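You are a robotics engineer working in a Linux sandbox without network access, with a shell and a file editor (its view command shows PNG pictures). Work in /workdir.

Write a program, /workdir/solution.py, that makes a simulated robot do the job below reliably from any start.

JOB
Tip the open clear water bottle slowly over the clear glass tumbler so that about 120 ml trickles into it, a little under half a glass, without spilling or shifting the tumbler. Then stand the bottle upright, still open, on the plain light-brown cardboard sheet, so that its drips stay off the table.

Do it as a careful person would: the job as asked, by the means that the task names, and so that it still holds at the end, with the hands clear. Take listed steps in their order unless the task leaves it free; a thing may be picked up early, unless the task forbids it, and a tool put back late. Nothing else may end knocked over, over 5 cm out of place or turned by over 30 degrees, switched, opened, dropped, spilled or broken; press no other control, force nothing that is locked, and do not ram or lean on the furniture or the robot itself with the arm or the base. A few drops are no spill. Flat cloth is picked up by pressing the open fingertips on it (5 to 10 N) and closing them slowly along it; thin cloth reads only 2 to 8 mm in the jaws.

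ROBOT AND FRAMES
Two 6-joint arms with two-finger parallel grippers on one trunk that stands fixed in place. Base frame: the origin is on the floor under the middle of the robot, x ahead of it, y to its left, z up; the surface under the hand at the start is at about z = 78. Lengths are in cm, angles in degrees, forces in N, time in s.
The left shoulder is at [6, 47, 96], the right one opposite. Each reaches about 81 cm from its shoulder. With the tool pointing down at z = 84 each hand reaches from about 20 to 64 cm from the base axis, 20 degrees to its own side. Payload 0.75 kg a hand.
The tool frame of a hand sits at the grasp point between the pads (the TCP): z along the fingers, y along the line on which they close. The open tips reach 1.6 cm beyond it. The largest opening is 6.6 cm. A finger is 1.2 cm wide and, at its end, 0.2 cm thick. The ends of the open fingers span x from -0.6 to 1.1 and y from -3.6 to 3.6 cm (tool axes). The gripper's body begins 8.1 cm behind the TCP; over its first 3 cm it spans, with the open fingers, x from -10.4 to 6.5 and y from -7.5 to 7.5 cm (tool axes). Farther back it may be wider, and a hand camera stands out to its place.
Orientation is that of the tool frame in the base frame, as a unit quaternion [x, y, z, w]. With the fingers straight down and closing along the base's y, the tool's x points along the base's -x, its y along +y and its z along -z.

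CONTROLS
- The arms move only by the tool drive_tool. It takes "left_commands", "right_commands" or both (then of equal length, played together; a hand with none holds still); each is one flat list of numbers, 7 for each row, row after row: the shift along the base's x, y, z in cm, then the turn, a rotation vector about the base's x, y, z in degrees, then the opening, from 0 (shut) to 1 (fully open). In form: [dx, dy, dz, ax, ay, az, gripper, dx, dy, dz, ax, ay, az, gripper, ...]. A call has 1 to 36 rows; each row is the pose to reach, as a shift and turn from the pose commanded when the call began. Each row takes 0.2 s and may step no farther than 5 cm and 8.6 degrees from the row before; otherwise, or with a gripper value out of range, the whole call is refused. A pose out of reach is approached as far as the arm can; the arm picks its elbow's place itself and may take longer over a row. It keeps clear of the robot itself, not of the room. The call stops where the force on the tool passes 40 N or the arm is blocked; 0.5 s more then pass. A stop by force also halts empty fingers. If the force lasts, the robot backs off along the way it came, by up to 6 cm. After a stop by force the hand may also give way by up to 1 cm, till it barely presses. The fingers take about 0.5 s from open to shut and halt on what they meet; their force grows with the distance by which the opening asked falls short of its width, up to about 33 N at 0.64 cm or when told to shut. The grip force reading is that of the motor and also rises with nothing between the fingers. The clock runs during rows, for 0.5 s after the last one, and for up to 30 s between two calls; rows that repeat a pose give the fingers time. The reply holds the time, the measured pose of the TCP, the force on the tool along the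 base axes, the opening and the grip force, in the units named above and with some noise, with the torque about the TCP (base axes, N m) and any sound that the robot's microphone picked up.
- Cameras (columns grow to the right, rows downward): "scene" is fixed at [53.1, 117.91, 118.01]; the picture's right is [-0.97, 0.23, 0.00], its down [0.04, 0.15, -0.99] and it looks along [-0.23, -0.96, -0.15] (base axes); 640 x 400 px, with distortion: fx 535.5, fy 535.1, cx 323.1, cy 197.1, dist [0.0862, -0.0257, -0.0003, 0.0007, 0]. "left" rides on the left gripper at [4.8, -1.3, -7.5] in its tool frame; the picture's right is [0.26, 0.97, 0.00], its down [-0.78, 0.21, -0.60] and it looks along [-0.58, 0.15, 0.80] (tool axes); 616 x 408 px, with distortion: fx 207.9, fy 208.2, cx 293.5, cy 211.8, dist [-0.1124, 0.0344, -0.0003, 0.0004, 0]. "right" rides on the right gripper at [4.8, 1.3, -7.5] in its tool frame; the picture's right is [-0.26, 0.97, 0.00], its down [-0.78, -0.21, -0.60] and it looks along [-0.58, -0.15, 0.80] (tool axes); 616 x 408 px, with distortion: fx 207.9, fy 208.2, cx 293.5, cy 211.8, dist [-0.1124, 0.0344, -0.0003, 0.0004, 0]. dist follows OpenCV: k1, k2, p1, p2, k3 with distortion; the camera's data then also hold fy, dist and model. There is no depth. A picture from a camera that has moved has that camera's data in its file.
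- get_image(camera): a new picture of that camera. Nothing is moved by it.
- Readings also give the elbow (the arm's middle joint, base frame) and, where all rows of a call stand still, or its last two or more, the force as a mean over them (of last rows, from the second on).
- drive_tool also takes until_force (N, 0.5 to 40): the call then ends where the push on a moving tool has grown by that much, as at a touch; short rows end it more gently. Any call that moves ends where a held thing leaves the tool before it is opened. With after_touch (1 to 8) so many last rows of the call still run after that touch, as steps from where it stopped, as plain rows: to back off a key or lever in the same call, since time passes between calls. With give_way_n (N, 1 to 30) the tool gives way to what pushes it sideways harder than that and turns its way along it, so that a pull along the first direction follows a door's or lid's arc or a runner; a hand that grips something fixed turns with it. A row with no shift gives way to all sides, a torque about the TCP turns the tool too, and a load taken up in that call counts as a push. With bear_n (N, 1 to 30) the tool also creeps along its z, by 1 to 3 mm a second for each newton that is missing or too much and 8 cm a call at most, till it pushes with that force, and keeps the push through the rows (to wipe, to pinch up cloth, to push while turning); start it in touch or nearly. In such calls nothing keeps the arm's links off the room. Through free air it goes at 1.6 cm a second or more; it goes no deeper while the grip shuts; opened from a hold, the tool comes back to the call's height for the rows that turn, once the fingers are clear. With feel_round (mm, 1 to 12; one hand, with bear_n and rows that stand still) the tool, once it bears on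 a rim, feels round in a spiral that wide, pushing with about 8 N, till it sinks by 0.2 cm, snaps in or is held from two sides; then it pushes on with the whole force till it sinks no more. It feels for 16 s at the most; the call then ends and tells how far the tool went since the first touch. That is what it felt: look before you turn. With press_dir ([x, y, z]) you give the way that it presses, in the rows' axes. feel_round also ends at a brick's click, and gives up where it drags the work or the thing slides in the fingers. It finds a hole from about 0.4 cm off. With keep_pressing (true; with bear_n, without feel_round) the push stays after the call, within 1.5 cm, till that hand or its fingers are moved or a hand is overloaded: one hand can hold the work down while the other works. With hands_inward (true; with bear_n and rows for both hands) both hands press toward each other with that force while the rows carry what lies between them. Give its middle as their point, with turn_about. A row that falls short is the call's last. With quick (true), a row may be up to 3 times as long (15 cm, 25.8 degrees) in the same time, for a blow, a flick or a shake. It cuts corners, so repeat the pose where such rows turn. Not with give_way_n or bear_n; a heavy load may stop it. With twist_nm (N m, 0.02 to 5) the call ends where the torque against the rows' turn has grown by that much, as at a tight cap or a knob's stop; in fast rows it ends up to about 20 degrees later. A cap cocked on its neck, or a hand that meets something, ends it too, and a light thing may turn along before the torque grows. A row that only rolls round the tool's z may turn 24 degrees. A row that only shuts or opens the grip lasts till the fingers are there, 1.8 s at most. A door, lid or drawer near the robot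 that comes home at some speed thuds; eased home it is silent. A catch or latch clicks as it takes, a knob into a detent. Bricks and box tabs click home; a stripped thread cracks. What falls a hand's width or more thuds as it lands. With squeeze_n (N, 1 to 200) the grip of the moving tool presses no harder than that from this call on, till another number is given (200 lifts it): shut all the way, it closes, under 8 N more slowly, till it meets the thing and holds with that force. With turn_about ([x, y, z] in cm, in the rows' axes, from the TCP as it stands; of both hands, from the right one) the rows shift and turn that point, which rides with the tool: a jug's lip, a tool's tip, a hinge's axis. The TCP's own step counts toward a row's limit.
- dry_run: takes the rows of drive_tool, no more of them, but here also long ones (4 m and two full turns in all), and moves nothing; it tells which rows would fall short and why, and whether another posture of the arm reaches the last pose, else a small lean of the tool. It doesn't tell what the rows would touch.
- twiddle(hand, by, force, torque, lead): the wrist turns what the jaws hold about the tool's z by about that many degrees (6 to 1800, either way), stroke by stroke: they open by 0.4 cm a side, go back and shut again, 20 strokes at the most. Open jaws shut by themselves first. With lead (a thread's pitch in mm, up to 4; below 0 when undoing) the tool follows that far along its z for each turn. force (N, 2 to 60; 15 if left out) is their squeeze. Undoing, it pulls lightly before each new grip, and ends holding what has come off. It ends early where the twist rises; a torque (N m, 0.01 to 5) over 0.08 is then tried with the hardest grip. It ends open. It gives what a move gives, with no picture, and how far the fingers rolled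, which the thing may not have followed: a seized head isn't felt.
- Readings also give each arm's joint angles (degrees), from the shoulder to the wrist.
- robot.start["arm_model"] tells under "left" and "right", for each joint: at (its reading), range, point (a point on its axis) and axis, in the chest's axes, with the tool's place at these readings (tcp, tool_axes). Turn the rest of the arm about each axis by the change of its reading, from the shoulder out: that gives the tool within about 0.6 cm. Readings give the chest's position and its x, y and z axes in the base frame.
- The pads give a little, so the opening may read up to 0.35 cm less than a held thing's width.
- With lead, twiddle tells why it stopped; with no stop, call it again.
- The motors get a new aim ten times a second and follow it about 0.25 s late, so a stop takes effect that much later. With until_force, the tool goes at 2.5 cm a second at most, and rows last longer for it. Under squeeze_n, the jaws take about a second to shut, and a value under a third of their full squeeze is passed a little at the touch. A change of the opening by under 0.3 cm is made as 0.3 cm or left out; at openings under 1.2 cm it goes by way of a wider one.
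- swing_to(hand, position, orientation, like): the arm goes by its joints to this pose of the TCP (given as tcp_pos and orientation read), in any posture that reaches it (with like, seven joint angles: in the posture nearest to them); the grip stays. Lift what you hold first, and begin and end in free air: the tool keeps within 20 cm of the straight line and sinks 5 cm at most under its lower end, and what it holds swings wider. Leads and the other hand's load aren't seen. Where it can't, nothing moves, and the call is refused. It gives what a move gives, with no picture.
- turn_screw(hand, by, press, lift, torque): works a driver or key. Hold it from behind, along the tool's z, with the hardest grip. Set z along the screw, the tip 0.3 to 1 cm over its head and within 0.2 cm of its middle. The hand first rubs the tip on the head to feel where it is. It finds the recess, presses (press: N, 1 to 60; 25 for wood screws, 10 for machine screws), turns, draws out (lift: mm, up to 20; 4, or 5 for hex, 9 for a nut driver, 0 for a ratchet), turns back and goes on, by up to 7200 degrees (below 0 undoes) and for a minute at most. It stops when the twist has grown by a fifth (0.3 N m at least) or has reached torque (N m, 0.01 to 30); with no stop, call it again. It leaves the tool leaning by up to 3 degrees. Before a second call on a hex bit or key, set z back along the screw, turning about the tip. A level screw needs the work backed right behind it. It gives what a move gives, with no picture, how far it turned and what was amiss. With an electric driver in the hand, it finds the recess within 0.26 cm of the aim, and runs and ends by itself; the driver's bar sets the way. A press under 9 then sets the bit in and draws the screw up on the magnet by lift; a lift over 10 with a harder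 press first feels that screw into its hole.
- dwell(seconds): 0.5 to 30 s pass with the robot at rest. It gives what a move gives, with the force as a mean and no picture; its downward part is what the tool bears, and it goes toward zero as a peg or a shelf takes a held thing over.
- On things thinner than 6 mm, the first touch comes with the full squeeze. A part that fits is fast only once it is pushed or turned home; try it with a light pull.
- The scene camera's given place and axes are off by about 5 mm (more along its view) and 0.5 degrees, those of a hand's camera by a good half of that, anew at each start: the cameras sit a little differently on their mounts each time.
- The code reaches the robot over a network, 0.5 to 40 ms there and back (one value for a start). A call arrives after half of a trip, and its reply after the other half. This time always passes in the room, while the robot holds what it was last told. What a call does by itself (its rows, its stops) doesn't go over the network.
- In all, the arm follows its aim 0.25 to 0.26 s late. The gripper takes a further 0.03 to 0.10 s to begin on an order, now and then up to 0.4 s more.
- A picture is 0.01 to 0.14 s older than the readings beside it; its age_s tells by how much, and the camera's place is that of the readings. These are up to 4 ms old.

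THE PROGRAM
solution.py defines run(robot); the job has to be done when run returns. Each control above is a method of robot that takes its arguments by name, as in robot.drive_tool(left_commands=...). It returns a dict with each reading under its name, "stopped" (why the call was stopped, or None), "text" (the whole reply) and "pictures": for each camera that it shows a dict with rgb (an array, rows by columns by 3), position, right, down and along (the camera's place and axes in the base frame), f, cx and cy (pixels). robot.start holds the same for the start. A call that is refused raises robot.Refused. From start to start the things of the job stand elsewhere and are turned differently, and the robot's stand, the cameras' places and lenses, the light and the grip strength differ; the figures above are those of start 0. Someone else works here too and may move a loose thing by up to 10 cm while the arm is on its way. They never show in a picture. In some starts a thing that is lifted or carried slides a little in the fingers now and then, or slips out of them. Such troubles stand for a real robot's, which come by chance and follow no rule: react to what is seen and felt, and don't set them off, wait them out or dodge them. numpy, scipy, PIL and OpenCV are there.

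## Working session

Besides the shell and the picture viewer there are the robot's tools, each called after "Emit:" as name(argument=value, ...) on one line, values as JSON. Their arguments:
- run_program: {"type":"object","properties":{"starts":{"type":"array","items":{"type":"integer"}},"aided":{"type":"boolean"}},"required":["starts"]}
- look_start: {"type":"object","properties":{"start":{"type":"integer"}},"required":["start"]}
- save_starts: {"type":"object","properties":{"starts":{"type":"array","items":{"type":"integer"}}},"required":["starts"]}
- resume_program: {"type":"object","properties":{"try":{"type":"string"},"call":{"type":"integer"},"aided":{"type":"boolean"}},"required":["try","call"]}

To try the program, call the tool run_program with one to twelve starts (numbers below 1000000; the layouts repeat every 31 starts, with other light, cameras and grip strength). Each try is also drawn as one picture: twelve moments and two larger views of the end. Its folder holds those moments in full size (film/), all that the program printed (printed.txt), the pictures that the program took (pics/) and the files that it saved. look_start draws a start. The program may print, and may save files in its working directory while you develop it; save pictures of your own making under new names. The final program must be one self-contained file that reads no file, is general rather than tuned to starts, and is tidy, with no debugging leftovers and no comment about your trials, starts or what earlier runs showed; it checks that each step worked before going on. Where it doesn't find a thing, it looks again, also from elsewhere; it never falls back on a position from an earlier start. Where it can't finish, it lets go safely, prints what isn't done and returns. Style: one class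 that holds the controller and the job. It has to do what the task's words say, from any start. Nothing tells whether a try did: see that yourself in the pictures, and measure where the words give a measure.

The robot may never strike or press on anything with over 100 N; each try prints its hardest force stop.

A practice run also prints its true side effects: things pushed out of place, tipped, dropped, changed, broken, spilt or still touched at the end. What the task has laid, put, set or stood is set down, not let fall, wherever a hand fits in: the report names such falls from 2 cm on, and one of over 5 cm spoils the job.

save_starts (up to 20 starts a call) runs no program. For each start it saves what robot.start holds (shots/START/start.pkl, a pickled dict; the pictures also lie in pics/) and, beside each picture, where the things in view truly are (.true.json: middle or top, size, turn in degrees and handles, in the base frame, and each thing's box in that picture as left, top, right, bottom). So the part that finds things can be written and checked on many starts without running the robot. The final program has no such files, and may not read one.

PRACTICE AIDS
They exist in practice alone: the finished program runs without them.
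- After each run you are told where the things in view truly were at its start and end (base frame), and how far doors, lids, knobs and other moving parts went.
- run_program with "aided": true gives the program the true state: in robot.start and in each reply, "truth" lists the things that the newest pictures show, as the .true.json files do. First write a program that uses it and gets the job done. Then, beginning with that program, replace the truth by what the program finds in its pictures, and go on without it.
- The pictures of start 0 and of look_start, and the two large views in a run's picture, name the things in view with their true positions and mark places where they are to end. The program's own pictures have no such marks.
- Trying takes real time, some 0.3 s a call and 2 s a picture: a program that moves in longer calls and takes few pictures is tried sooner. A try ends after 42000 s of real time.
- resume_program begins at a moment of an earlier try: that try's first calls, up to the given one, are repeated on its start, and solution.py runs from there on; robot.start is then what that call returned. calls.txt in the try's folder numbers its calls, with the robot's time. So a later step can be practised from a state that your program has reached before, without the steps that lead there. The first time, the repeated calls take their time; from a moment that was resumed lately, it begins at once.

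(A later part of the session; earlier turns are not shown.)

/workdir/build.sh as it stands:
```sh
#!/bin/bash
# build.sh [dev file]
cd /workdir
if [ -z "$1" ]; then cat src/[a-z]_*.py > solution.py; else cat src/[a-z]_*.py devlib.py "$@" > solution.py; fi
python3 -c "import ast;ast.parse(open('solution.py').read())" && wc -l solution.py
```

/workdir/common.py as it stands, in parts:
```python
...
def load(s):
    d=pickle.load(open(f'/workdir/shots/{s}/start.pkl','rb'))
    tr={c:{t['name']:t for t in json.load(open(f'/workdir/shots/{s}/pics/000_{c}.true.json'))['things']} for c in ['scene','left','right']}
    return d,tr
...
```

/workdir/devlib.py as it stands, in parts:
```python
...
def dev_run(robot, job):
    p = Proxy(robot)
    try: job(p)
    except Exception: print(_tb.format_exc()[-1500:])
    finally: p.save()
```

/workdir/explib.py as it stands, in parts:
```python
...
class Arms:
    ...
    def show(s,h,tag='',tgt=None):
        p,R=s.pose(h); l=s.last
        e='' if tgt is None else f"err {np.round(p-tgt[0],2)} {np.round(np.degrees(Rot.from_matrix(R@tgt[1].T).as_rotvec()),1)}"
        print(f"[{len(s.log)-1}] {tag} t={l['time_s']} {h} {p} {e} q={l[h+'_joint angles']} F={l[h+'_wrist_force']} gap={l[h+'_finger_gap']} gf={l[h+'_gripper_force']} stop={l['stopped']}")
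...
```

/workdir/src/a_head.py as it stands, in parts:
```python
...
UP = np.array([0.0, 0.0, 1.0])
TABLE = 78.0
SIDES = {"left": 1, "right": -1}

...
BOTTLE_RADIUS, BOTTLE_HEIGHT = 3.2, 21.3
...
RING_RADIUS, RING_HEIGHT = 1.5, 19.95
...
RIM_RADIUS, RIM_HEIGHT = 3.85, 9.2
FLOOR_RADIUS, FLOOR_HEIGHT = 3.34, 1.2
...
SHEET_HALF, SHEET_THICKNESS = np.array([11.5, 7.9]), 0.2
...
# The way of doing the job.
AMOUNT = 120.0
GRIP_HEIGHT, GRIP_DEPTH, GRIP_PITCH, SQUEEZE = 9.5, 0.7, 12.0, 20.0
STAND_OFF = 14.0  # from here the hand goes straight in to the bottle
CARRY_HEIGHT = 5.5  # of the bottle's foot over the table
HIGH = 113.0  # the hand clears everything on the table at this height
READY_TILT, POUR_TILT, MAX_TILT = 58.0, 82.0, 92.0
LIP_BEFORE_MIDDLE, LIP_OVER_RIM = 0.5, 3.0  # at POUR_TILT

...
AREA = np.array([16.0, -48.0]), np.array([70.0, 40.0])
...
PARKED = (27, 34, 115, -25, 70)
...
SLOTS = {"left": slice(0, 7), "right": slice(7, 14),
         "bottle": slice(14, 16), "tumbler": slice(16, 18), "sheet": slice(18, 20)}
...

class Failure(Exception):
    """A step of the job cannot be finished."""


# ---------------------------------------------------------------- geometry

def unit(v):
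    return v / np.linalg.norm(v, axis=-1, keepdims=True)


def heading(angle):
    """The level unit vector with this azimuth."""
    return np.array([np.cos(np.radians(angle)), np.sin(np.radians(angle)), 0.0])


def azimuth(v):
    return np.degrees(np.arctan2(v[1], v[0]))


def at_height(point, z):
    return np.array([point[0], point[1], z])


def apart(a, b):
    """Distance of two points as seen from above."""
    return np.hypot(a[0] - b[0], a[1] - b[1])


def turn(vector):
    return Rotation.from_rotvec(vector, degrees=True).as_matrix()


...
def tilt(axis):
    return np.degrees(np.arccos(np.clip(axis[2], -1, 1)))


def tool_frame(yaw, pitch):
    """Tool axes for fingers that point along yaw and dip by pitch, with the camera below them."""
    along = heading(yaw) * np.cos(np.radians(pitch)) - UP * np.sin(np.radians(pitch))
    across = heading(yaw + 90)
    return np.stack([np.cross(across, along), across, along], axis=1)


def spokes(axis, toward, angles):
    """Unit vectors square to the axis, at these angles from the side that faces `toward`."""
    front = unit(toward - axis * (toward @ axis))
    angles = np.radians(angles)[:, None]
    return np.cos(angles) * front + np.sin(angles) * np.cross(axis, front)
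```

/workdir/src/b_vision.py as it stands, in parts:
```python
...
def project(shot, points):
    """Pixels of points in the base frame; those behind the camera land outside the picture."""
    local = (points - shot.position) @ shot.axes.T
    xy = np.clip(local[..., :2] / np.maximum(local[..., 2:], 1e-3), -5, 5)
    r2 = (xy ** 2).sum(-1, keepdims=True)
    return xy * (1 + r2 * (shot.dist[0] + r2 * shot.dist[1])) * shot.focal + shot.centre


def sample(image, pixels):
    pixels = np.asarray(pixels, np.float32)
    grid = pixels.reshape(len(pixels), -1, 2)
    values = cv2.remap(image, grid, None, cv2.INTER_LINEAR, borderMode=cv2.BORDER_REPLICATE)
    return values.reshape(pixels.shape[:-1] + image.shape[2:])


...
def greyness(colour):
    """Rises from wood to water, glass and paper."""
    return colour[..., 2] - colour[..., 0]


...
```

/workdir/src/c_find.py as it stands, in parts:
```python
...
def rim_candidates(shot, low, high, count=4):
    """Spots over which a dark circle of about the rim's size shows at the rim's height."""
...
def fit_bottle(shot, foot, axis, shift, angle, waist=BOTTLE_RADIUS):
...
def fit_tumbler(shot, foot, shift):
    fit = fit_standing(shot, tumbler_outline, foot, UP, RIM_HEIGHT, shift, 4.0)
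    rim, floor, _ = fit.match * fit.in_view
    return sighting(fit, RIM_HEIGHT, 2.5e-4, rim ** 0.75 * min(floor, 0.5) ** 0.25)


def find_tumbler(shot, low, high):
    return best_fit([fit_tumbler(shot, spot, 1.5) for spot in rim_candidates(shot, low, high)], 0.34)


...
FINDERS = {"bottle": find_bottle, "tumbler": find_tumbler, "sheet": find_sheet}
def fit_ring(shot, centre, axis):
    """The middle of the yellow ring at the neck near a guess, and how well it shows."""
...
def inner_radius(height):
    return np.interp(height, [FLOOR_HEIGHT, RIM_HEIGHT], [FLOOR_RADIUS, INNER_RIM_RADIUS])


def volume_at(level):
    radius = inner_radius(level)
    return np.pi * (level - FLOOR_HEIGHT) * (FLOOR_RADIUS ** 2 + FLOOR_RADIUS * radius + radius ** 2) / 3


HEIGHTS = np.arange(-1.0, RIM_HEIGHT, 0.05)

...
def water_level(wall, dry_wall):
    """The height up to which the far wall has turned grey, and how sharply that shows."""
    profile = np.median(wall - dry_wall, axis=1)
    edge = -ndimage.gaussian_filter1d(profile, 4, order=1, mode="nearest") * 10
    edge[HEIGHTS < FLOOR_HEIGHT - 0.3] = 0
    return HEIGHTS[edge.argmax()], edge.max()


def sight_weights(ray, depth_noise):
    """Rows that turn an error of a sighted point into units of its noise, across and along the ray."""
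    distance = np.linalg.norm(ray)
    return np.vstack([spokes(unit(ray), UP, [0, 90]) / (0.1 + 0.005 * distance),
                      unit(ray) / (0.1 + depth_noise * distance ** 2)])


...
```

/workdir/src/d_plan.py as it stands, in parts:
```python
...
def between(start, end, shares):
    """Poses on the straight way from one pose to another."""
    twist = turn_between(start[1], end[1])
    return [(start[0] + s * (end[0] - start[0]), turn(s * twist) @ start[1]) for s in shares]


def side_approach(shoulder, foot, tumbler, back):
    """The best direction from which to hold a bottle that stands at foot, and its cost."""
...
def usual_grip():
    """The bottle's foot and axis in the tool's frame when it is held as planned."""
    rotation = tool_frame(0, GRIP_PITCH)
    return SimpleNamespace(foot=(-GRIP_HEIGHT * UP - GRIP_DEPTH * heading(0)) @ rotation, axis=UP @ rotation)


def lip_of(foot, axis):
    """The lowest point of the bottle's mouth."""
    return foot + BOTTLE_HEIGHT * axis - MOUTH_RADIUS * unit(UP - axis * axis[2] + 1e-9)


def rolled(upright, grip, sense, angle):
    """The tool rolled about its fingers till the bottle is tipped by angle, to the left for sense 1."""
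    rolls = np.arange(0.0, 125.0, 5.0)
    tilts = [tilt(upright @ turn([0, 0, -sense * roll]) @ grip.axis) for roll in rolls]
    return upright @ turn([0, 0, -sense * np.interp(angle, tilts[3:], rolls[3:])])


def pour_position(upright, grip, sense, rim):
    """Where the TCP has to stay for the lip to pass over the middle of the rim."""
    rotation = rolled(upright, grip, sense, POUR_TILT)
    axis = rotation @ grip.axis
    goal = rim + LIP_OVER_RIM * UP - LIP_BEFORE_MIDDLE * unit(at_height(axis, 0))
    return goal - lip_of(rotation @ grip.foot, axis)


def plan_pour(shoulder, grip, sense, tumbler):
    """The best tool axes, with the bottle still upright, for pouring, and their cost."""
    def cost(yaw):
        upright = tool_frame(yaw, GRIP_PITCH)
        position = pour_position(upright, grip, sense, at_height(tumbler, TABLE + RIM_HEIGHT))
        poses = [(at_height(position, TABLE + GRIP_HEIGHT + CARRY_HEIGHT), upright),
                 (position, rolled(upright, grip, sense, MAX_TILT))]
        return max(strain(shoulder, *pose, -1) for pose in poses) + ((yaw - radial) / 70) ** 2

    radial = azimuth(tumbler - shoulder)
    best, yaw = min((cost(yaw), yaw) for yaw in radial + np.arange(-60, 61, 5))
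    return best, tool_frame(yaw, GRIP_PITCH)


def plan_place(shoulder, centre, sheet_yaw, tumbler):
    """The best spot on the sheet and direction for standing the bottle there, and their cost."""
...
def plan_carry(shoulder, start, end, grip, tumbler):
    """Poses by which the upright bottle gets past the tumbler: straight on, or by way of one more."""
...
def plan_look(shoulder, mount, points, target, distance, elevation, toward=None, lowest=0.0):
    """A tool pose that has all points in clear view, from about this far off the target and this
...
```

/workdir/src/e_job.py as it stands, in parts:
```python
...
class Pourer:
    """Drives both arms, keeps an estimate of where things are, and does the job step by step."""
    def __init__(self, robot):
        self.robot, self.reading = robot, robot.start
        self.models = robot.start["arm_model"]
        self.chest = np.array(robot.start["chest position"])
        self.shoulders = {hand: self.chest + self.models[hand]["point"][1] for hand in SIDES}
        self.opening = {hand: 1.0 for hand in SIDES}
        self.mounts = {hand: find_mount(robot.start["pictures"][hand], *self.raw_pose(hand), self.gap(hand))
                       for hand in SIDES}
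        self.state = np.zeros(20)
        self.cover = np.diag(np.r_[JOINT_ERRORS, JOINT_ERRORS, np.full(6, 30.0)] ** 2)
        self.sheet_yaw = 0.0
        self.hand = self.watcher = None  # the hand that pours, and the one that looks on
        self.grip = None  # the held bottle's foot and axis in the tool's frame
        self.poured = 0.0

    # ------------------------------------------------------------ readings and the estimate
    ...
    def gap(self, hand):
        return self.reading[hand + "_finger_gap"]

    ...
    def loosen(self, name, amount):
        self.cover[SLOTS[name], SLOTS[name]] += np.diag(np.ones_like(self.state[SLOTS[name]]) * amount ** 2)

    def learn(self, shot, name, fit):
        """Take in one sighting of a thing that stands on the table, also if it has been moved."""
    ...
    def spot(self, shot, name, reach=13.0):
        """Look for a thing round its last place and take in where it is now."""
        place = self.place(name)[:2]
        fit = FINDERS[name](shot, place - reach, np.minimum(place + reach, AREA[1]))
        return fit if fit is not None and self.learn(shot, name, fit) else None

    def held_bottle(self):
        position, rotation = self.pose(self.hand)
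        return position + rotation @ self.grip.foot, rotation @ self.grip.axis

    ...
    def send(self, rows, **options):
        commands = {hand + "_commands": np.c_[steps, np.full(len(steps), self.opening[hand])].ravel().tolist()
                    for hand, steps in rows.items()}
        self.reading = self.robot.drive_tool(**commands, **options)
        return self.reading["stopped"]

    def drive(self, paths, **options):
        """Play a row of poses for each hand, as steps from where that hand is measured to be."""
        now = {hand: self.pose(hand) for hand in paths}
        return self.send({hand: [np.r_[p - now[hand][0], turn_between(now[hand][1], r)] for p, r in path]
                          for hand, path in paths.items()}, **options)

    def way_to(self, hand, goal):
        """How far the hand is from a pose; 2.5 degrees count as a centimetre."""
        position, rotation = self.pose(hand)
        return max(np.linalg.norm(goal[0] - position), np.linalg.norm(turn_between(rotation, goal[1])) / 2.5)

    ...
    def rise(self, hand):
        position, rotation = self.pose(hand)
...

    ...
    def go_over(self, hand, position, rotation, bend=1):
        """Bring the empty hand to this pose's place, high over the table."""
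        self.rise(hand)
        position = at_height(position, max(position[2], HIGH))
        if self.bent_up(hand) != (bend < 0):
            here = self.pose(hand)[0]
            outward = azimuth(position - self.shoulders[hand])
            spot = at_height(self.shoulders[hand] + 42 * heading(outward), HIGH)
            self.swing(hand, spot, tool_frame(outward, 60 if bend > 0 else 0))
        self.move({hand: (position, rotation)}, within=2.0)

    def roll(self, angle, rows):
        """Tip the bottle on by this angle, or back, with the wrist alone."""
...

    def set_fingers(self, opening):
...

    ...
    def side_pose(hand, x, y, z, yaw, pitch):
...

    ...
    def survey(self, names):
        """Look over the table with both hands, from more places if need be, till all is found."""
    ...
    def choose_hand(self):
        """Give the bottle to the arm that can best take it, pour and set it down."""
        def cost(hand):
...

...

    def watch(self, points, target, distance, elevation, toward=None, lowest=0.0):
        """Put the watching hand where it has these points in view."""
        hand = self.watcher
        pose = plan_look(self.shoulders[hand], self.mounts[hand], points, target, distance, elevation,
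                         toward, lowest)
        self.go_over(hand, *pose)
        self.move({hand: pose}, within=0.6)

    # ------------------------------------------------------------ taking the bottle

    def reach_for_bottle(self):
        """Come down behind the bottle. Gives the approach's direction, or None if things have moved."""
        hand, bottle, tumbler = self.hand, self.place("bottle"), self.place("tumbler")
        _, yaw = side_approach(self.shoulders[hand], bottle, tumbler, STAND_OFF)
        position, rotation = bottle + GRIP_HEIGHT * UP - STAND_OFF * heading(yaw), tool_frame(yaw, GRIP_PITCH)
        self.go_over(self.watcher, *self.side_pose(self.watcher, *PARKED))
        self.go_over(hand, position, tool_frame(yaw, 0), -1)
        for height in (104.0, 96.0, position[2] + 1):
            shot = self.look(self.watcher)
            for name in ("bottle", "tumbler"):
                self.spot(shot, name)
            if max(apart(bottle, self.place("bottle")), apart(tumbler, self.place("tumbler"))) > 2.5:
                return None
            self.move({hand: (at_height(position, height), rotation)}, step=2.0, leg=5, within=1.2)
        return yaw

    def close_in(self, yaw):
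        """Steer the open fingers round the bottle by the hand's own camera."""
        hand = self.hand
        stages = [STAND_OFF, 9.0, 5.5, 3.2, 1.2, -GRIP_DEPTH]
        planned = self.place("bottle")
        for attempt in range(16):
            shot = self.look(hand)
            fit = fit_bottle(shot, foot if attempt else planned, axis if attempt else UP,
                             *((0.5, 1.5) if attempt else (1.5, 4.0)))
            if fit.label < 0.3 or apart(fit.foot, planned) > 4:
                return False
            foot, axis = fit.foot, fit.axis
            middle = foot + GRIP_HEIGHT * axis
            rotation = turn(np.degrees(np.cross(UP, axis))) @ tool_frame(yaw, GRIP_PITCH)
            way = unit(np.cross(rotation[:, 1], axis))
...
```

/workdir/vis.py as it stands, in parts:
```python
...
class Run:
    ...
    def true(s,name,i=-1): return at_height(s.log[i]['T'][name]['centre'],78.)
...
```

View /workdir/view/a.png

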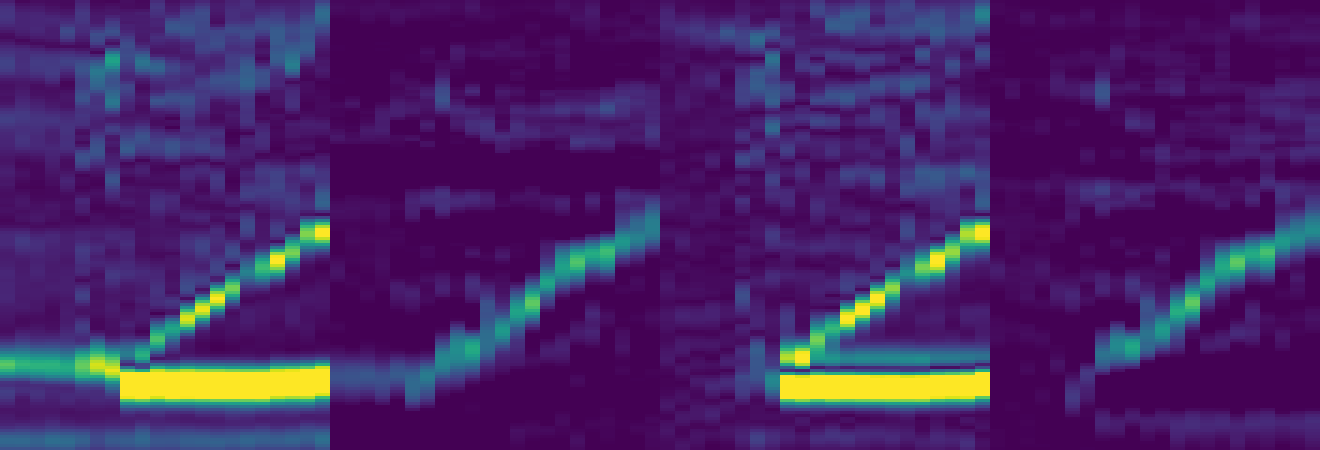

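```bash
cd /workdir && cp -r src src_v1 && python3 - <<'E'
import re
def sub(path, old, new):
    s=open(path).read(); assert s.count(old)==1,(path,old[:40],s.count(old)); open(path,'w').write(s.replace(old,new))
c='src/c_find.py'
s=open(c).read()
a=s.index('HEIGHTS = np.arange'); b=s.index('def sight_weights')
s=s[:a]+'''def water_level(shot, tumbler, low, high):
    """The height between low and high at which the water's top shows best, and how clearly.

    The top's near edge is a sharp change of colour; beyond its far edge the grey ends.
    """
    levels = np.arange(0.0, RIM_HEIGHT, 0.05)
    front = spokes(tumbler.axis, shot.position - tumbler.foot, np.linspace(-55, 55, 41))
    walls = np.stack([front, -front])[:, None] * inner_radius(levels)[:, None, None]
    colours = sample(shot.colour, project(shot, tumbler.foot + levels[:, None, None] * tumbler.axis + walls))
    steps = -7.5 * ndimage.gaussian_filter1d(colours, 3, axis=1, order=1, mode="nearest")
    near, far = np.sort(steps, axis=2)[:, :, 8:-8].mean(2)
    clarity = np.sqrt(np.linalg.norm(near, axis=-1) * ndimage.maximum_filter1d(greyness(far), 11).clip(0))
    clarity *= (clarity == ndimage.maximum_filter1d(clarity, 7)) & (levels >= low) & (levels <= high)
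    return levels[clarity.argmax()], clarity.max()


def floor_greyness(shot, tumbler):
    """Rises with the first drops on the tumbler's floor."""
    rings = np.linspace(0.2, 0.9, 8)[:, None, None] * spokes(tumbler.axis, heading(0), np.arange(0, 360, 10))
    floor = tumbler.foot + FLOOR_HEIGHT * tumbler.axis + FLOOR_RADIUS * rings
    return greyness(sample(shot.colour, project(shot, floor))).mean()


'''+s[b:]
open(c,'w').write(s)
sub(c,'''def find_tumbler(shot, low, high):''','''def confirm_tumbler(shot, foot):
    """The tumbler, if it is where it is expected; there a fainter rim will do."""
    fit = fit_tumbler(shot, foot, 1.5)
    rim, floor, base = fit.match * fit.in_view
    clear = fit.quality > 0.34 or (fit.quality > 0.2 and min(floor, base) > 0.35)
    return fit if clear and apart(fit.foot, foot) < 2.5 else None


def find_tumbler(shot, low, high):''')
sub(c,'for spot in rim_candidates(shot, low, high)], 0.34)','for spot in rim_candidates(shot, low, high)], 0.36)')
h='src/a_head.py'
sub(h,'''READY_TILT, POUR_TILT, MAX_TILT = 58.0, 82.0, 92.0
LIP_BEFORE_MIDDLE, LIP_OVER_RIM = 0.5, 3.0  # at POUR_TILT''','''READY_TILT, POUR_TILT, MAX_TILT = 60.0, 82.0, 92.0
LIP_BEFORE_MIDDLE, LIP_OVER_RIM = 0.5, 3.8  # at POUR_TILT
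TRICKLE, STOPPING_TIME = 6.0, 1.0  # ml a second; how long the stream runs on when it is to stop''')
sub(h,'AMOUNT = 120.0','AMOUNT, LEEWAY = 120.0, 10.0')
sub(h,'CARRY_HEIGHT = 5.5 ','CARRY_HEIGHT = 5.0 ')
sub(h,'''class Failure(Exception):
    """A step of the job cannot be finished."""
''','''class Failure(Exception):
    """A step of the job cannot be finished."""


class Slipped(Exception):
    """The bottle is no longer held well."""
''')
sub(h,'''TABLE = 78.0
''','''CIRCLE = np.array([[np.cos(a), np.sin(a), 0.0] for a in np.radians(np.arange(0, 360, 45))])
TABLE = 78.0
''')

j='src/e_job.py'
s=open(j).read()
a=s.index('    def watch(self, points'); 
s=s[:a]+'''    def watch(self, points, target, distance, elevation, toward=None, lowest=0.0):
        """Put the watching hand where it has these points in view."""
        hand = self.watcher
        pose = plan_look(self.shoulders[hand], self.mounts[hand], points, target, distance, elevation,
                         toward, lowest)
        self.go_over(hand, *pose)
        self.move({hand: pose}, within=0.6)

    def locate(self, name, top=0.0):
        """Look down on a thing with the watching hand, from several sides till it is seen."""
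        for swerve, distance in ((0, 20), (40, 14), (-40, 14), (0, 30), (0, 8)):
            place = self.place(name)
            points = place + np.vstack([12 * CIRCLE, 4 * CIRCLE + top * UP])
            toward = azimuth(place - self.shoulders[self.watcher]) + swerve
            self.watch(points, place, distance, 55.0, toward, HIGH)
            if self.spot(self.look(self.watcher), name):
                return
        raise Failure(f"the {name} was not found")

    def moved(self, places):
        """Look with the watching hand whether one of these things has left its place."""
        shot = self.look(self.watcher)
        for name in places:
            self.spot(shot, name)
        return any(apart(place, self.place(name)) > 2.0 for name, place in places.items())

    def places(self, *names):
        return {name: self.place(name) for name in names}

    # ------------------------------------------------------------ taking and carrying the bottle

    def reach_for_bottle(self):
        """Come down behind the bottle. Gives the approach's direction, or None if things have moved."""
        hand, places = self.hand, self.places("bottle", "tumbler")
        _, yaw = side_approach(self.shoulders[hand], places["bottle"], places["tumbler"], STAND_OFF)
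        position = places["bottle"] + GRIP_HEIGHT * UP - STAND_OFF * heading(yaw)
        self.go_over(self.watcher, *self.side_pose(self.watcher, *PARKED))
        self.go_over(hand, position, tool_frame(yaw, 0), -1)
        for height in (104.0, 96.0, position[2] + 1):
            if self.moved(places):
                return None
            self.move({hand: (at_height(position, height), tool_frame(yaw, GRIP_PITCH))}, 2.0, 5, 1.2)
        return yaw

    def close_in(self, yaw):
        """Steer the open fingers round the bottle by the hand's own camera. Gives the grip, or None."""
        hand = self.hand
        stages = [STAND_OFF, 9.0, 5.5, 3.2, 1.2, -GRIP_DEPTH]
        foot, axis, doubt = self.place("bottle"), UP, (1.5, 4.0)
        for _ in range(16):
            shot = self.look(hand)
            fit = fit_bottle(shot, foot, axis, *doubt)
            if fit.label < 0.3 or apart(fit.foot, self.place("bottle")) > 4:
                return None
            foot, axis, doubt = fit.foot, fit.axis, (0.5, 1.5)
            middle = foot + GRIP_HEIGHT * axis
            rotation = turn(np.degrees(np.cross(UP, axis))) @ tool_frame(yaw, GRIP_PITCH)
            way = unit(np.cross(rotation[:, 1], axis))
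            ahead, aside, above = np.array([way, rotation[:, 1], axis]) @ (middle - shot.tcp)
            lined_up = abs(aside) < max(0.25, 0.1 * ahead) and abs(above) < max(0.6, 0.2 * ahead)
            if lined_up and ahead < 0.45 - GRIP_DEPTH:
                return grip_of(shot, fit)
            back = max([s for s in stages if s < ahead - 1.0] + stages[-1:]) if lined_up else max(ahead, stages[-1])
            goal = middle - back * way, rotation
            rows = int(np.ceil(self.way_to(hand, goal)))
            if self.drive({hand: between(self.pose(hand), goal, np.r_[np.arange(1, rows + 1) / rows, 1])}):
                return None
        return None

    def back_off(self, distance):
        """Draw the open hand straight back and a little up."""
        start, rotation = self.pose(self.hand)
        way = 0.3 * UP - unit(at_height(rotation[:, 2], 0))
        for done in [d for d in (1.0, 2.0, 3.5) if d < distance] + [distance]:
            self.move({self.hand: (start + done * way, rotation)}, 1.0, 4, 0.5 if done < 4 else 1.5)

    def measure_grip(self):
        """See how the bottle lies in the fingers now. False if it can't be made out."""
        shot = self.look(self.hand)
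        foot, axis = shot.tcp + shot.tool @ self.grip.foot, shot.tool @ self.grip.axis
        waist = self.gap(self.hand) / 2 + 0.05
        guesses = [(0.0, 0.3, 1.5), (0.0, 1.0, 5.0), (-1.5, 1.0, 5.0), (1.5, 1.0, 5.0)]
        fit = max((fit_bottle(shot, foot + slide * axis, axis, shift, angle, waist)
                   for slide, shift, angle in guesses), key=lambda fit: fit.label)
        if fit.label > 0.25:
            self.grip = grip_of(shot, fit)
        return fit.label > 0.25

    def check_grip(self):
        if not self.measure_grip() or not grip_is_good(self.grip):
            raise Slipped()

    def upright(self, yaw):
        """Tool axes that point along yaw and hold the bottle upright."""
        rotation = tool_frame(yaw, GRIP_PITCH)
        return turn(np.degrees(np.cross(rotation @ self.grip.axis, UP))) @ rotation

    def holding_at(self, foot, yaw):
        rotation = self.upright(yaw)
        return foot - rotation @ self.grip.foot, rotation

    def holding_yaw(self):
        return azimuth(self.pose(self.hand)[1][:, 2])

    def take_bottle(self):
        for _ in range(5):
            self.choose_hand()
            yaw = self.reach_for_bottle()
            if yaw is None:
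                continue
            grip = self.close_in(yaw)
            if grip is not None:
                self.set_fingers(0.0)
                self.grip = grip
                self.check_grip()
                foot = self.held_bottle()[0]
                for lift in (2.0, CARRY_HEIGHT):
                    self.move({self.hand: self.holding_at(foot + lift * UP, yaw)}, 1.0, 3)
                    self.check_grip()
                return
            ahead = (self.place("bottle") - self.pose(self.hand)[0]) @ heading(yaw)
            self.back_off(max(9.0 - ahead, 1.0))
            self.survey(["bottle"])
        raise Failure("the bottle could not be picked up")

    def carry(self, foot, yaw, places):
        """Carry the upright bottle till its foot hangs over a spot. False if a thing moves meanwhile."""
        hand, goal = self.hand, self.holding_at(at_height(foot, TABLE + CARRY_HEIGHT), yaw)
        stops = plan_carry(self.shoulders[hand], self.pose(hand), goal, self.grip, self.place("tumbler"))
        legs = []
        for start, end in zip([self.pose(hand)] + stops, stops):
            count = int(np.linalg.norm(end[0] - start[0]) / 8) + 1
            legs += [(position + rotation @ self.grip.foot, azimuth(rotation[:, 2]))
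                     for position, rotation in between(start, end, np.arange(1, count + 1) / count)]
        for leg in legs:
            self.move({hand: self.holding_at(*leg)}, 1.2, 4, 1.0 if leg is legs[-1] else 2.0)
            self.check_grip()
            if self.moved(places):
                return False
        return True

    # ------------------------------------------------------------ pouring
    # The estimate rests from the moment that `scene` is made: all is then measured in the watcher's pictures.

    def tipped(self):
        return tilt(self.held_bottle()[1])

    def pouring_pose(self, yaw, angle, rim):
        upright, sense = self.upright(yaw), -SIDES[self.hand]
        return pour_position(upright, self.grip, sense, rim), rolled(upright, self.grip, sense, angle)

    def come_alongside(self, attempt):
        """Bring the upright bottle beside the tumbler and the watcher opposite it. Gives what that sees."""
        self.locate("tumbler", RIM_HEIGHT)
        places = self.places("tumbler")
        rim = places["tumbler"] + RIM_HEIGHT * UP
        _, yaw = plan_pour(self.shoulders[self.hand], self.grip, -SIDES[self.hand], places["tumbler"])
        position, rotation = self.pouring_pose(yaw, POUR_TILT, rim)
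        if not self.carry(position + self.upright(yaw) @ self.grip.foot, yaw, places):
            return None
        points = places["tumbler"] + np.vstack([3.5 * CIRCLE, 4 * CIRCLE + RIM_HEIGHT * UP, 2.5 * CIRCLE + 17 * UP])
        toward = azimuth(-rotation @ self.grip.axis) + (0, 0, 40, -40)[attempt % 4]
        self.watch(points, rim, 20.0, 26.0, toward)
        if self.moved(places):
            return None
        tumbler = confirm_tumbler(self.look(self.watcher), self.place("tumbler"))
        return tumbler and SimpleNamespace(tumbler=tumbler, yaw=yaw, offset=np.zeros(3))

    def sight_mouth(self, shot, scene):
        """Follow the ring at the bottle's neck: how far it is from where the arm's readings put it."""
        foot, axis = self.held_bottle()
        expected = foot + RING_HEIGHT * axis + scene.offset
        centre, match = fit_ring(shot, expected, axis)
        if match > 0.15:
            ray = unit(centre - shot.position)
            scene.offset += centre - expected - 0.6 * ray * (ray @ (centre - expected))
        return match > 0.15

    def lip_is_safe(self, scene):
        lip = lip_of(*self.held_bottle()) + scene.offset - scene.tumbler.point
        return np.hypot(*lip[:2]) < 2.0 + 0.06 * max(POUR_TILT - 7 - self.tipped(), 0) and lip[2] > 1.5

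    def aim(self, scene):
        """Tip the bottle to just short of pouring, with its mouth over the tumbler."""
        def pose(angle):
            return self.pouring_pose(scene.yaw, angle, scene.tumbler.point - scene.offset)

        self.move({self.hand: (self.pose(self.hand)[0], pose(READY_TILT - 15)[1])}, 1.2, 6)
        for _ in range(4):
            self.move({self.hand: pose(READY_TILT)}, 0.8, 6, 0.4)
            self.measure_grip()
            shot = self.look(self.watcher)
            if not self.sight_mouth(shot, scene) or not confirm_tumbler(shot, scene.tumbler.foot):
                return False
            if self.way_to(self.hand, pose(READY_TILT)) < 0.6:
                break
        return self.lip_is_safe(scene)

    def gauge(self, shot, scene):
        """Read the water's level, which can only have risen a little. False if it doesn't show."""
        level, clarity = water_level(shot, scene.tumbler, max(self.level - 0.4, FLOOR_HEIGHT + 0.3), self.level + 1.5)
        if clarity > 0.09:
            self.level = level
        return clarity > 0.09

    def trickle(self, scene):
        """Tip the bottle on little by little, and back when enough has run out. False if it is cut short."""
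        history, dry, flowing, unseen, enough = [], None, False, 0, False
        while self.tipped() < MAX_TILT and unseen < 10 and not enough:
            shot = self.look(self.watcher)
            self.sight_mouth(shot, scene)
            grey = floor_greyness(shot, scene.tumbler)
            dry = grey if dry is None else dry
            shows = self.gauge(shot, scene) if grey > dry + 0.03 or self.level > FLOOR_HEIGHT else False
            history.append((self.reading["time_s"], volume_at(self.level)))
            (then, before), (now, volume) = history[max(len(history) - 4, 0)], history[-1]
            rate = (volume - before) / max(now - then, 0.5)
            flowing = flowing or grey > dry + 0.03 or volume > history[0][1] + 5
            unseen = unseen + 1 if flowing and not shows else 0
            enough = volume + STOPPING_TIME * max(rate, 0) >= AMOUNT
            self.trace(shot, scene, grey - dry, rate, shows)
            if not self.lip_is_safe(scene) or not (flowing or confirm_tumbler(shot, scene.tumbler.foot)):
                break
            if not enough:
                self.roll(np.clip(0.25 + 0.06 * (TRICKLE - rate), 0, 0.5) if flowing else 1.0, 1)
        self.roll(-12, 3)
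        self.roll(READY_TILT - self.tipped(), 6)
        self.reading = self.robot.dwell(seconds=2.0)
        return self.gauge(self.look(self.watcher), scene) and enough

    def trace(self, *values):
        pass

    def right_bottle(self):
        """Bring the tipped bottle upright, at carrying height."""
        upright = self.upright(self.holding_yaw())
        position = at_height(self.pose(self.hand)[0], TABLE + CARRY_HEIGHT - (upright @ self.grip.foot)[2])
        if self.tipped() > READY_TILT - 15:
            self.move({self.hand: (position, rolled(upright, self.grip, -SIDES[self.hand], READY_TILT - 15))}, 1.0, 3)
        self.move({self.hand: (position, upright)}, 1.5, 6)

    def filled(self):
        return volume_at(self.level) >= AMOUNT - LEEWAY

    def pour(self):
        for attempt in range(6):
            scene = self.come_alongside(attempt)
            if scene is None:
                continue
            while not self.filled() and self.aim(scene) and self.trickle(scene):
                pass
            self.right_bottle()
            self.check_grip()
            if self.filled():
                return
        raise Failure("the water could not be poured")

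    # ------------------------------------------------------------ setting the bottle down

    def set_down(self, foot, yaw):
        """Lower the bottle till the table carries it, let go and draw back."""
        self.move({self.hand: self.holding_at(at_height(foot, TABLE + 2.0), yaw)}, 0.8, 3, 0.5)
        stalls = 0
        for _ in range(20):
            height = self.held_bottle()[0][2]
            stopped = self.drive({self.hand: [self.holding_at(at_height(foot, height - s), yaw) for s in (0.25, 0.5)]})
            sunk = height - self.held_bottle()[0][2]
            stalls = stalls + 1 if sunk < 0.12 and height < TABLE + 1.5 else 0
            if stalls == 3 or stopped or height < TABLE - 2.0:
                break
        self.let_go()

    def let_go(self):
        self.state[SLOTS["bottle"]] = self.held_bottle()[0][:2]
        self.loosen("bottle", 2.0)
        self.grip = None
        self.set_fingers(1.0)
        self.back_off(9.0)

    def stand_bottle(self):
        for _ in range(4):
            self.locate("sheet")
            places = self.places("sheet")
            _, foot, yaw = plan_place(self.shoulders[self.hand], places["sheet"], self.sheet_yaw, self.place("tumbler"))
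            if self.carry(foot, yaw, places):
                return self.set_down(foot, yaw)
        raise Failure("the bottle could not be brought to the sheet")

    def stands_on_sheet(self):
        self.spot(self.look(self.watcher), "sheet")
        self.locate("bottle", BOTTLE_HEIGHT)
        offset = (self.place("bottle") - self.place("sheet")) @ turn(self.sheet_yaw * UP)[:, :2]
        return (np.abs(offset) < SHEET_HALF - BOTTLE_RADIUS).all()

    # ------------------------------------------------------------ the whole job

    def put_away(self):
        """Stand the bottle down where it is, if it is still in the hand."""
        grip = self.grip
        if grip is not None and self.gap(self.hand) > LOST_GAP:
            if self.tipped() > 20:
                self.right_bottle()
            self.set_down(self.held_bottle()[0], self.holding_yaw())
        elif grip is not None:
            self.let_go()

    def withdraw(self):
        if self.hand is not None:
            self.go_over(self.watcher, *self.side_pose(self.watcher, *PARKED))
            self.rise(self.hand)

    def do_job(self):
        self.survey(["bottle", "tumbler", "sheet"])
        for _ in range(5):
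            try:
                self.take_bottle()
                if not self.filled():
                    self.pour()
                self.stand_bottle()
                if self.stands_on_sheet():
                    return
            except Slipped:
                self.put_away()
                self.survey(["bottle"])
        raise Failure("the bottle could not be stood on the sheet")

    def run(self):
        try:
            self.do_job()
            print(f"Poured about {volume_at(self.level):.0f} ml; the bottle stands on the sheet.")
        except (Failure, self.robot.Refused) as trouble:
            print(f"Not done: {trouble}. About {volume_at(self.level):.0f} ml are in the tumbler, "
                  "and the bottle is not known to stand on the sheet.")
        try:
            self.put_away()
            self.withdraw()
        except (Failure, Slipped, self.robot.Refused) as trouble:
            print(f"The hands could not be drawn back: {trouble}")


def run(robot):
    Pourer(robot).run()
'''
open(j,'w').write(s)
sub(j,'''        self.poured = 0.0
''','''        self.level = FLOOR_HEIGHT  # of the water in the tumbler
''')
sub(j,'''        """Look for a thing round its last place and take in where it is now."""
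        place = self.place(name)[:2]
        fit = FINDERS[name](shot, place - reach, np.minimum(place + reach, AREA[1]))
        return fit if fit is not None and self.learn(shot, name, fit) else None
''','''        """Look for a thing at and round its last place, and take in where it is now."""
        place = self.place(name)
        fit = (name == "tumbler" and confirm_tumbler(shot, place)
               or FINDERS[name](shot, place[:2] - reach, np.minimum(place[:2] + reach, AREA[1])))
        return fit is not None and self.learn(shot, name, fit)
''')
sub(j,'''            here = self.pose(hand)[0]
''','')
sub(j,'''        self.reading = self.robot.drive_tool(**commands, **options)
''','''        self.reading = self.robot.drive_tool(**commands, **options)
        if self.grip is not None and self.gap(self.hand) < LOST_GAP:
            raise Slipped()
''')
sub(h,'''STAND_OFF = 14.0''','''LOST_GAP = 4.3  # the fingers come closer than this only without the bottle's body between them
STAND_OFF = 14.0''')
d='src/d_plan.py'
sub(d,'''def lip_of(foot, axis):''','''def grip_of(shot, fit):
    return SimpleNamespace(foot=(fit.foot - shot.tcp) @ shot.tool, axis=fit.axis @ shot.tool)


def grip_is_good(grip):
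    usual = usual_grip()
    slide = grip.foot - usual.foot + GRIP_HEIGHT * (grip.axis - usual.axis)
    return np.linalg.norm(slide) < 2.5 and grip.axis @ usual.axis > np.cos(np.radians(15))


def lip_of(foot, axis):''')
sub(d,'''    """The best tool axes, with the bottle still upright, for pouring, and their cost."""''','''    """The best direction from which to hold the bottle for pouring, and its cost."""''')
sub(d,'''    best, yaw = min((cost(yaw), yaw) for yaw in radial + np.arange(-60, 61, 5))
    return best, tool_frame(yaw, GRIP_PITCH)
''','''    return min((cost(yaw), yaw) for yaw in radial + np.arange(-60, 61, 5))
''')
E
cat > dev1.py <<'E'
def true_err(r,P):
    return ' '.join(f"{n[0]}{(P.place(n)-r.true(m))[:2]}" for n,m in [('bottle','water bottle'),('tumbler','tumbler'),('sheet','packing board')] if m in r.truth)
class Dev(Pourer):
    def __init__(s,r):
        Pourer.__init__(s,r); r.log[0]['mounts']={h:dict(axes=m.axes,given=m.given,position=m.position) for h,m in s.mounts.items()}
        for n in 'survey choose_hand reach_for_bottle close_in measure_grip take_bottle carry come_alongside aim trickle pour set_down stand_bottle back_off locate spot set_fingers stands_on_sheet put_away withdraw'.split(): s.wrap(n)
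    def say(s,*a):
        t=' '.join(str(x) for x in a); s.robot.log[-1].setdefault('say',[]).append(t); open('say.txt','a').write(f"[{len(s.robot.log)-1} {s.reading['time_s']}] {t}\n")
    def wrap(s,n):
        f=getattr(s,n)
        def g(*a,**k):
            try: v=f(*a,**k)
            except (Slipped,Failure) as e: s.say(n,'RAISED',type(e).__name__,e); raise
            r=s.robot; b=r.truth.get('water bottle',{})
            o=f"{n} {[x for x in a if isinstance(x,str)] or ''} -> {v if not isinstance(v,SimpleNamespace) else 'ok'} {s.hand}"
            if n in('survey','spot'): o+=' '+true_err(r,s)+(f" at {s.place(a[1])[:2]}" if n=='spot' else '')
            elif s.grip is not None and s.hand:
                ft,ax=s.held_bottle(); u=usual_grip()
                o+=f" gap {s.gap(s.hand)} grip {s.grip.foot+9.5*s.grip.axis} {np.degrees(np.cross(u.axis,s.grip.axis))} mid {ft+10.65*ax} tilt {tilt(ax):.1f}"
            if n in('measure_grip','close_in','stand_bottle'): o+=f" TRUE {b.get('centre')} {b.get('tilt')}"
            if n=='trickle': o+=f" level {s.level:.2f} vol {volume_at(s.level):.0f}"
            if n=='come_alongside' and v: s.robot.log[-1]['scene']=(v.tumbler.foot,v.tumbler.axis); o+=f" match {v.tumbler.match}"
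            s.say(o); return v
        setattr(s,n,g)
    def look(s,h):
        sh=Pourer.look(s,h); d=s.robot.log[-1]; d['shot']=(sh.tcp,sh.tool); d['state']=s.state.copy(); d['grip']=None if s.grip is None else (s.grip.foot,s.grip.axis); d['hand']=s.hand
        d['held']=None if s.grip is None else s.held_bottle(); return sh
    def send(s,rows,**k):
        try: v=Pourer.send(s,rows,**k)
        finally:
            s.robot.log[-1]['pose']={h:s.pose(h) for h in SIDES}
            if s.reading['stopped']: s.say('STOP',list(rows),s.reading['stopped'][:150])
        return v
    def move(s,goals,*a,**k):
        v=Pourer.move(s,goals,*a,**k)
        if not v: s.say('SHORT',{h:round(s.way_to(h,g),1) for h,g in goals.items()},s.robot.log[-1]['where'][4:])
        return v
    def trace(s,shot,scene,wet,rate,shows):
        ft,ax=s.held_bottle(); b=s.robot.truth.get('water bottle',{})
        s.say(f"  tilt {tilt(ax):.1f} ({b.get('tilt')}) wet {wet:.3f} level {s.level:.2f} {shows} free {np.array(water_level(shot,scene.tumbler,1.5,8))} vol {volume_at(s.level):.0f} rate {rate:.1f} lip {lip_of(ft,ax)+scene.offset-scene.tumbler.point} off {scene.offset}")
def job(r):
    P=Dev(r)
    try: P.run()
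    finally: print(P.hand,'t',P.reading['time_s'],'calls',len(r.log),'stops',sum(bool(d.get('stopped')) for d in r.log))
def run(robot): dev_run(robot,job)
E
cat > dev2.py <<'E'
def weigh(P,r,tag):
    sc=r.truth['kitchen scale']; top=sc['foot_top_z'][1]; spot=at_height(sc['centre'],top)+[1.0,1.0,0]
    _,yaw=side_approach(P.shoulders[P.hand],spot,P.place('tumbler'),7.)
    P.watch(at_height(spot,78)+10*CIRCLE,at_height(spot,78),14,60.,None,HIGH-4)
    P.carry(spot,yaw,{}); P.move({P.hand:P.holding_at(spot+2*UP,yaw)},.8,3,.5)
    stalls=0
    for _ in range(20):
        h=P.held_bottle()[0][2]; st=P.drive({P.hand:[P.holding_at(at_height(spot,h-s),yaw) for s in (.25,.5)]})
        stalls=stalls+1 if h-P.held_bottle()[0][2]<.12 and h<top+1.5 else 0
        if stalls==3 or st: break
    g=P.grip; foot=P.held_bottle()[0]; P.grip=None; P.set_fingers(1.); P.back_off(6.); P.reading=r.dwell(seconds=3)
    P.look(P.watcher); P.say('WEIGH',tag,len(r.log)-1); P.state[SLOTS['bottle']]=foot[:2]
    global TABLE
    TABLE=top; g=P.close_in(yaw); TABLE=78.
    P.set_fingers(0.); P.grip=g; P.check_grip(); f=P.held_bottle()[0]
    P.move({P.hand:P.holding_at(f+3*UP,yaw)},1.,3); P.check_grip()
def job(r):
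    global AMOUNT,CARRY_HEIGHT
    P=Dev(r); CARRY_HEIGHT=6.
    P.survey(["bottle","tumbler","sheet"]); print(r.truth['kitchen scale']); P.take_bottle(); weigh(P,r,0)
    for AMOUNT in (120.,):
        P.pour(); print('level',P.level,volume_at(P.level)); weigh(P,r,AMOUNT)
    P.stand_bottle(); print(P.stands_on_sheet()); P.withdraw()
E
./build.sh dev1.py dev2.py; python3 - <<'E'
import json,glob
for s in (1,3,4,6,7,10,14,15):
    for f in glob.glob(f'/workdir/shots/{s}/pics/*scene.true.json'):
        T=json.load(open(f)); T=T['things'] if isinstance(T,dict) else T
        print(s,[(t['name'],t['centre'],t.get('foot_top_z'),t.get('yaw')) for t in T if t['name'] in('kitchen scale','water bottle','tumbler')])
E
```

```text
1406 solution.py
1 [('water bottle', [50.2, -1.0, 88.6], [78.0, 99.3], -68.0), ('tumbler', [51.6, 15.2, 82.6], [78.0, 87.2], 117.0)]
3 [('water bottle', [53.1, -6.9, 88.6], [78.0, 99.3], -53.0), ('tumbler', [35.5, 8.4, 82.6], [78.0, 87.2], 32.0), ('kitchen scale', [63.0, -27.0, 78.9], [78.0, 79.8], -90.0)]
4 [('water bottle', [31.0, 2.3, 88.6], [78.0, 99.3], -110.0), ('tumbler', [53.0, 9.1, 82.6], [78.0, 87.2], -8.0), ('kitchen scale', [63.0, -22.0, 78.9], [78.0, 79.8], -90.0)]
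6 [('water bottle', [48.1, 5.4, 88.6], [78.0, 99.3], 148.0), ('tumbler', [32.7, 15.3, 82.6], [78.0, 87.2], -173.0)]
7 [('water bottle', [45.5, -3.4, 88.6], [78.0, 99.3], 151.0), ('tumbler', [31.5, 9.0, 82.6], [78.0, 87.2], -51.0), ('kitchen scale', [63.0, -27.0, 78.9], [78.0, 79.8], -90.0)]
10 [('water bottle', [52.1, -11.3, 88.6], [78.0, 99.3], 139.0), ('tumbler', [48.6, 8.6, 82.6], [78.0, 87.2], 97.0), ('kitchen scale', [68.0, -27.0, 78.9], [78.0, 79.8], -90.0)]
14 [('water bottle', [50.1, 2.1, 88.6], [78.0, 99.3], -22.0), ('tumbler', [33.4, 11.2, 82.6], [78.0, 87.2], 110.0)]
15 [('water bottle', [42.5, -2.9, 88.6], [78.0, 99.3], 111.0), ('tumbler', [36.8, 14.8, 82.6], [78.0, 87.2], -174.0), ('kitchen scale', [63.0, -22.0, 78.9], [78.0, 79.8], -90.0)]
```

Emit:
run_program(starts=[15,4], aided=true)

```text
start 15: the program ran to its end; ended at 376 s after 477 calls; force stops 2, the hardest at 40 N; side effects: none; picture: runs/008_start15/film.png
truly, at the start (base frame, cm): water bottle middle [42.5, -2.9, 88.6], turned 111.0 degrees; tumbler middle [36.8, 14.8, 82.6], turned -174.0 degrees; packing board middle [34.3, -23.6, 78.1], turned 67.0 degrees; kitchen scale tare button middle [54.4, -27.5, 79.9], slid to -0.0 (shut 0.0, open 0.2); kitchen scale middle [63.0, -22.0, 78.9], turned -90.0 degrees
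truly, at the end (base frame, cm): water bottle middle [36.8, -22.4, 88.9], turned -161.0 degrees; tumbler middle [36.8, 14.8, 82.6], turned -174.0 degrees; packing board middle [34.3, -23.6, 78.1], turned 67.0 degrees; kitchen scale tare button middle [54.4, -27.5, 79.9], slid to -0.0 (shut 0.0, open 0.2); index card middle [55.5, -40.0, 78.0], turned -85.0 degrees
truly, parts that move: kitchen scale tare button slides from 0 (shut) to 2 (open) mm: -0 at the start, -0 to -0 on the way, -0 at the end; middle table drawer slides from 0 (shut) to 330 (open) mm: 0 at the start, 0 to 0 on the way, 0 at the end; spray bottle trigger turns from 0 (shut) to 20 (open) degrees: -0 at the start, -0 to -0 on the way, -0 at the end; poetry book cover turns from 0 (shut) to 180 (open) degrees: -0 at the start, -0 to -0 on the way, -0 at the end; ink pad lid turns from 0 (shut) to 180 (open) degrees: 180 at the start, 180 to 180 on the way, 180 at the end; desk fan speed dial turns from 0 (shut) to 120 (open) degrees: 0 at the start, 0 to 0 on the way, 0 at the end; desk fan vanes turns from 0 (shut) to 180 (open) degrees: -0 at the start, -0 to -0 on the way, -0 at the end; left table drawer slides from 0 (shut) to 330 (open) mm: 0 at the start, 0 to 0 on the way, 0 at the end
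{'name': 'kitchen scale', 'centre': [63.0, -22.0, 78.9], 'size': [17.0, 22.0, 1.8], 'yaw': -90.0, 'tilt': 0, 'foot_top_z': [78.0, 79.8]}
level 5.15 145.9309871664
True

start 4: the program ran to its end; ended at 66 s after 73 calls; force stops 0; side effects: water is still touched; water does not stay where it was left; picture: runs/008_start4/film.png
truly, at the start (base frame, cm): water bottle middle [31.0, 2.3, 88.6], turned -110.0 degrees; tumbler middle [53.0, 9.1, 82.6], turned -8.0 degrees; packing board middle [34.8, -25.2, 78.1], turned 138.0 degrees; kitchen scale tare button middle [54.4, -27.5, 79.9], slid to -0.0 (shut 0.0, open 0.2); index card middle [55.5, -40.0, 78.0], turned -85.0 degrees; kitchen scale middle [63.0, -22.0, 78.9], turned -90.0 degrees
truly, at the end (base frame, cm): water bottle middle [55.4, -14.3, 94.7], turned -80.0 degrees; tumbler middle [53.0, 9.1, 82.6], turned -8.0 degrees; packing board middle [34.8, -25.2, 78.1], turned 138.0 degrees; kitchen scale middle [63.0, -22.0, 78.9], turned -90.0 degrees; kitchen scale tare button middle [54.4, -27.5, 79.9], slid to -0.0 (shut 0.0, open 0.2); lid middle [63.0, 0.0, 78.6], turned -90.0 degrees; spray bottle trigger middle [81.7, -11.6, 100.5], turned to -0.0 degrees (shut 0.0, open 20.0); spray bottle middle [83.0, -15.0, 91.5], turned -70.0 degrees; index card middle [55.5, -40.0, 78.0], turned -85.0 degrees; index card middle [65.5, -39.5, 78.0], turned -93.0 degrees; middle table drawer middle [44.8, -7.5, 65.7], slid to 0.0 (shut 0.0, open 33.0); ink pad middle [75.5, -36.5, 78.6], turned -90.0 degrees; pencil middle [81.5, 1.0, 78.4], turned -81.0 degrees; pen pot middle [90.0, -26.0, 82.9], turned -90.0 degrees; ink pad lid middle [82.8, -36.5, 78.4], turned to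 180.0 degrees (shut 0.0, open 180.0); rubber stamp middle [78.8, -47.5, 81.7], turned -90.0 degrees
truly, parts that move: kitchen scale tare button slides from 0 (shut) to 2 (open) mm: -0 at the start, -0 to -0 on the way, -0 at the end; poetry book cover turns from 0 (shut) to 180 (open) degrees: -0 at the start, -0 to -0 on the way, -0 at the end; middle table drawer slides from 0 (shut) to 330 (open) mm: 0 at the start, 0 to 0 on the way, 0 at the end; left table drawer slides from 0 (shut) to 330 (open) mm: 0 at the start, 0 to 0 on the way, 0 at the end; spray bottle trigger turns from 0 (shut) to 20 (open) degrees: -0 at the start, -0 to -0 on the way, -0 at the end; ink pad lid turns from 0 (shut) to 180 (open) degrees: 180 at the start, 180 to 180 on the way, 180 at the end; history book cover turns from 0 (shut) to 180 (open) degrees: -0 at the start, -0 to -0 on the way, -0 at the end
{'name': 'kitchen scale', 'centre': [63.0, -22.0, 78.9], 'size': [17.0, 22.0, 1.8], 'yaw': -90.0, 'tilt': 0, 'foot_top_z': [78.0, 79.8]}
olution.py", line 1403, in job
    P.survey(["bottle","tumbler","sheet"]); print(r.truth['kitchen scale']); P.take_bottle(); weigh(P,r,0)
                                                                                              ~~~~~^^^^^^^
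  File "solution.py", line 1391, in weigh
    h=P.held_bottle()[0][2]; st=P.drive({P.hand:[P.holding_at(at_height(spot,h-s),yaw) for s in (.25,.5)]})
                                ~~~~~~~^^^^^^^^^^^^^^^^^^^^^^^^^^^^^^^^^^^^^^^^^^^^^^^^^^^^^^^^^^^^^^^^^^^^
  File "solution.py", line 863, in drive
    return self.send({hand: [np.r_[p - now[hand][0], turn_between(now[hand][1], r)] for p, r in path]
           ~~~~~~~~~^^^^^^^^^^^^^^^^^^^^^^^^^^^^^^^^^^^^^^^^^^^^^^^^^^^^^^^^^^^^^^^^^^^^^^^^^^^^^^^^^
                      for hand, path in paths.items()}, **options)
                      ^^^^^^^^^^^^^^^^^^^^^^^^^^^^^^^^^^^^^^^^^^^^
  File "solution.py", line 1367, in send
    try: v=Pourer.send(s,rows,**k)
           ~~~~~~~~~~~^^^^^^^^^^^^
  File "solution.py", line 855, in send
    self.reading = self.robot.drive_tool(**commands, **options)
                   ~~~~~~~~~~~~~~~~~~~~~^^^^^^^^^^^^^^^^^^^^^^^
  File "solution.py", line 1327, in call
    try: rep = f(**kw)
               ~^^^^^^
           ~~~~~~~~~~~~^^
Refused: row 1 steps farther than a row can; nothing moved
```

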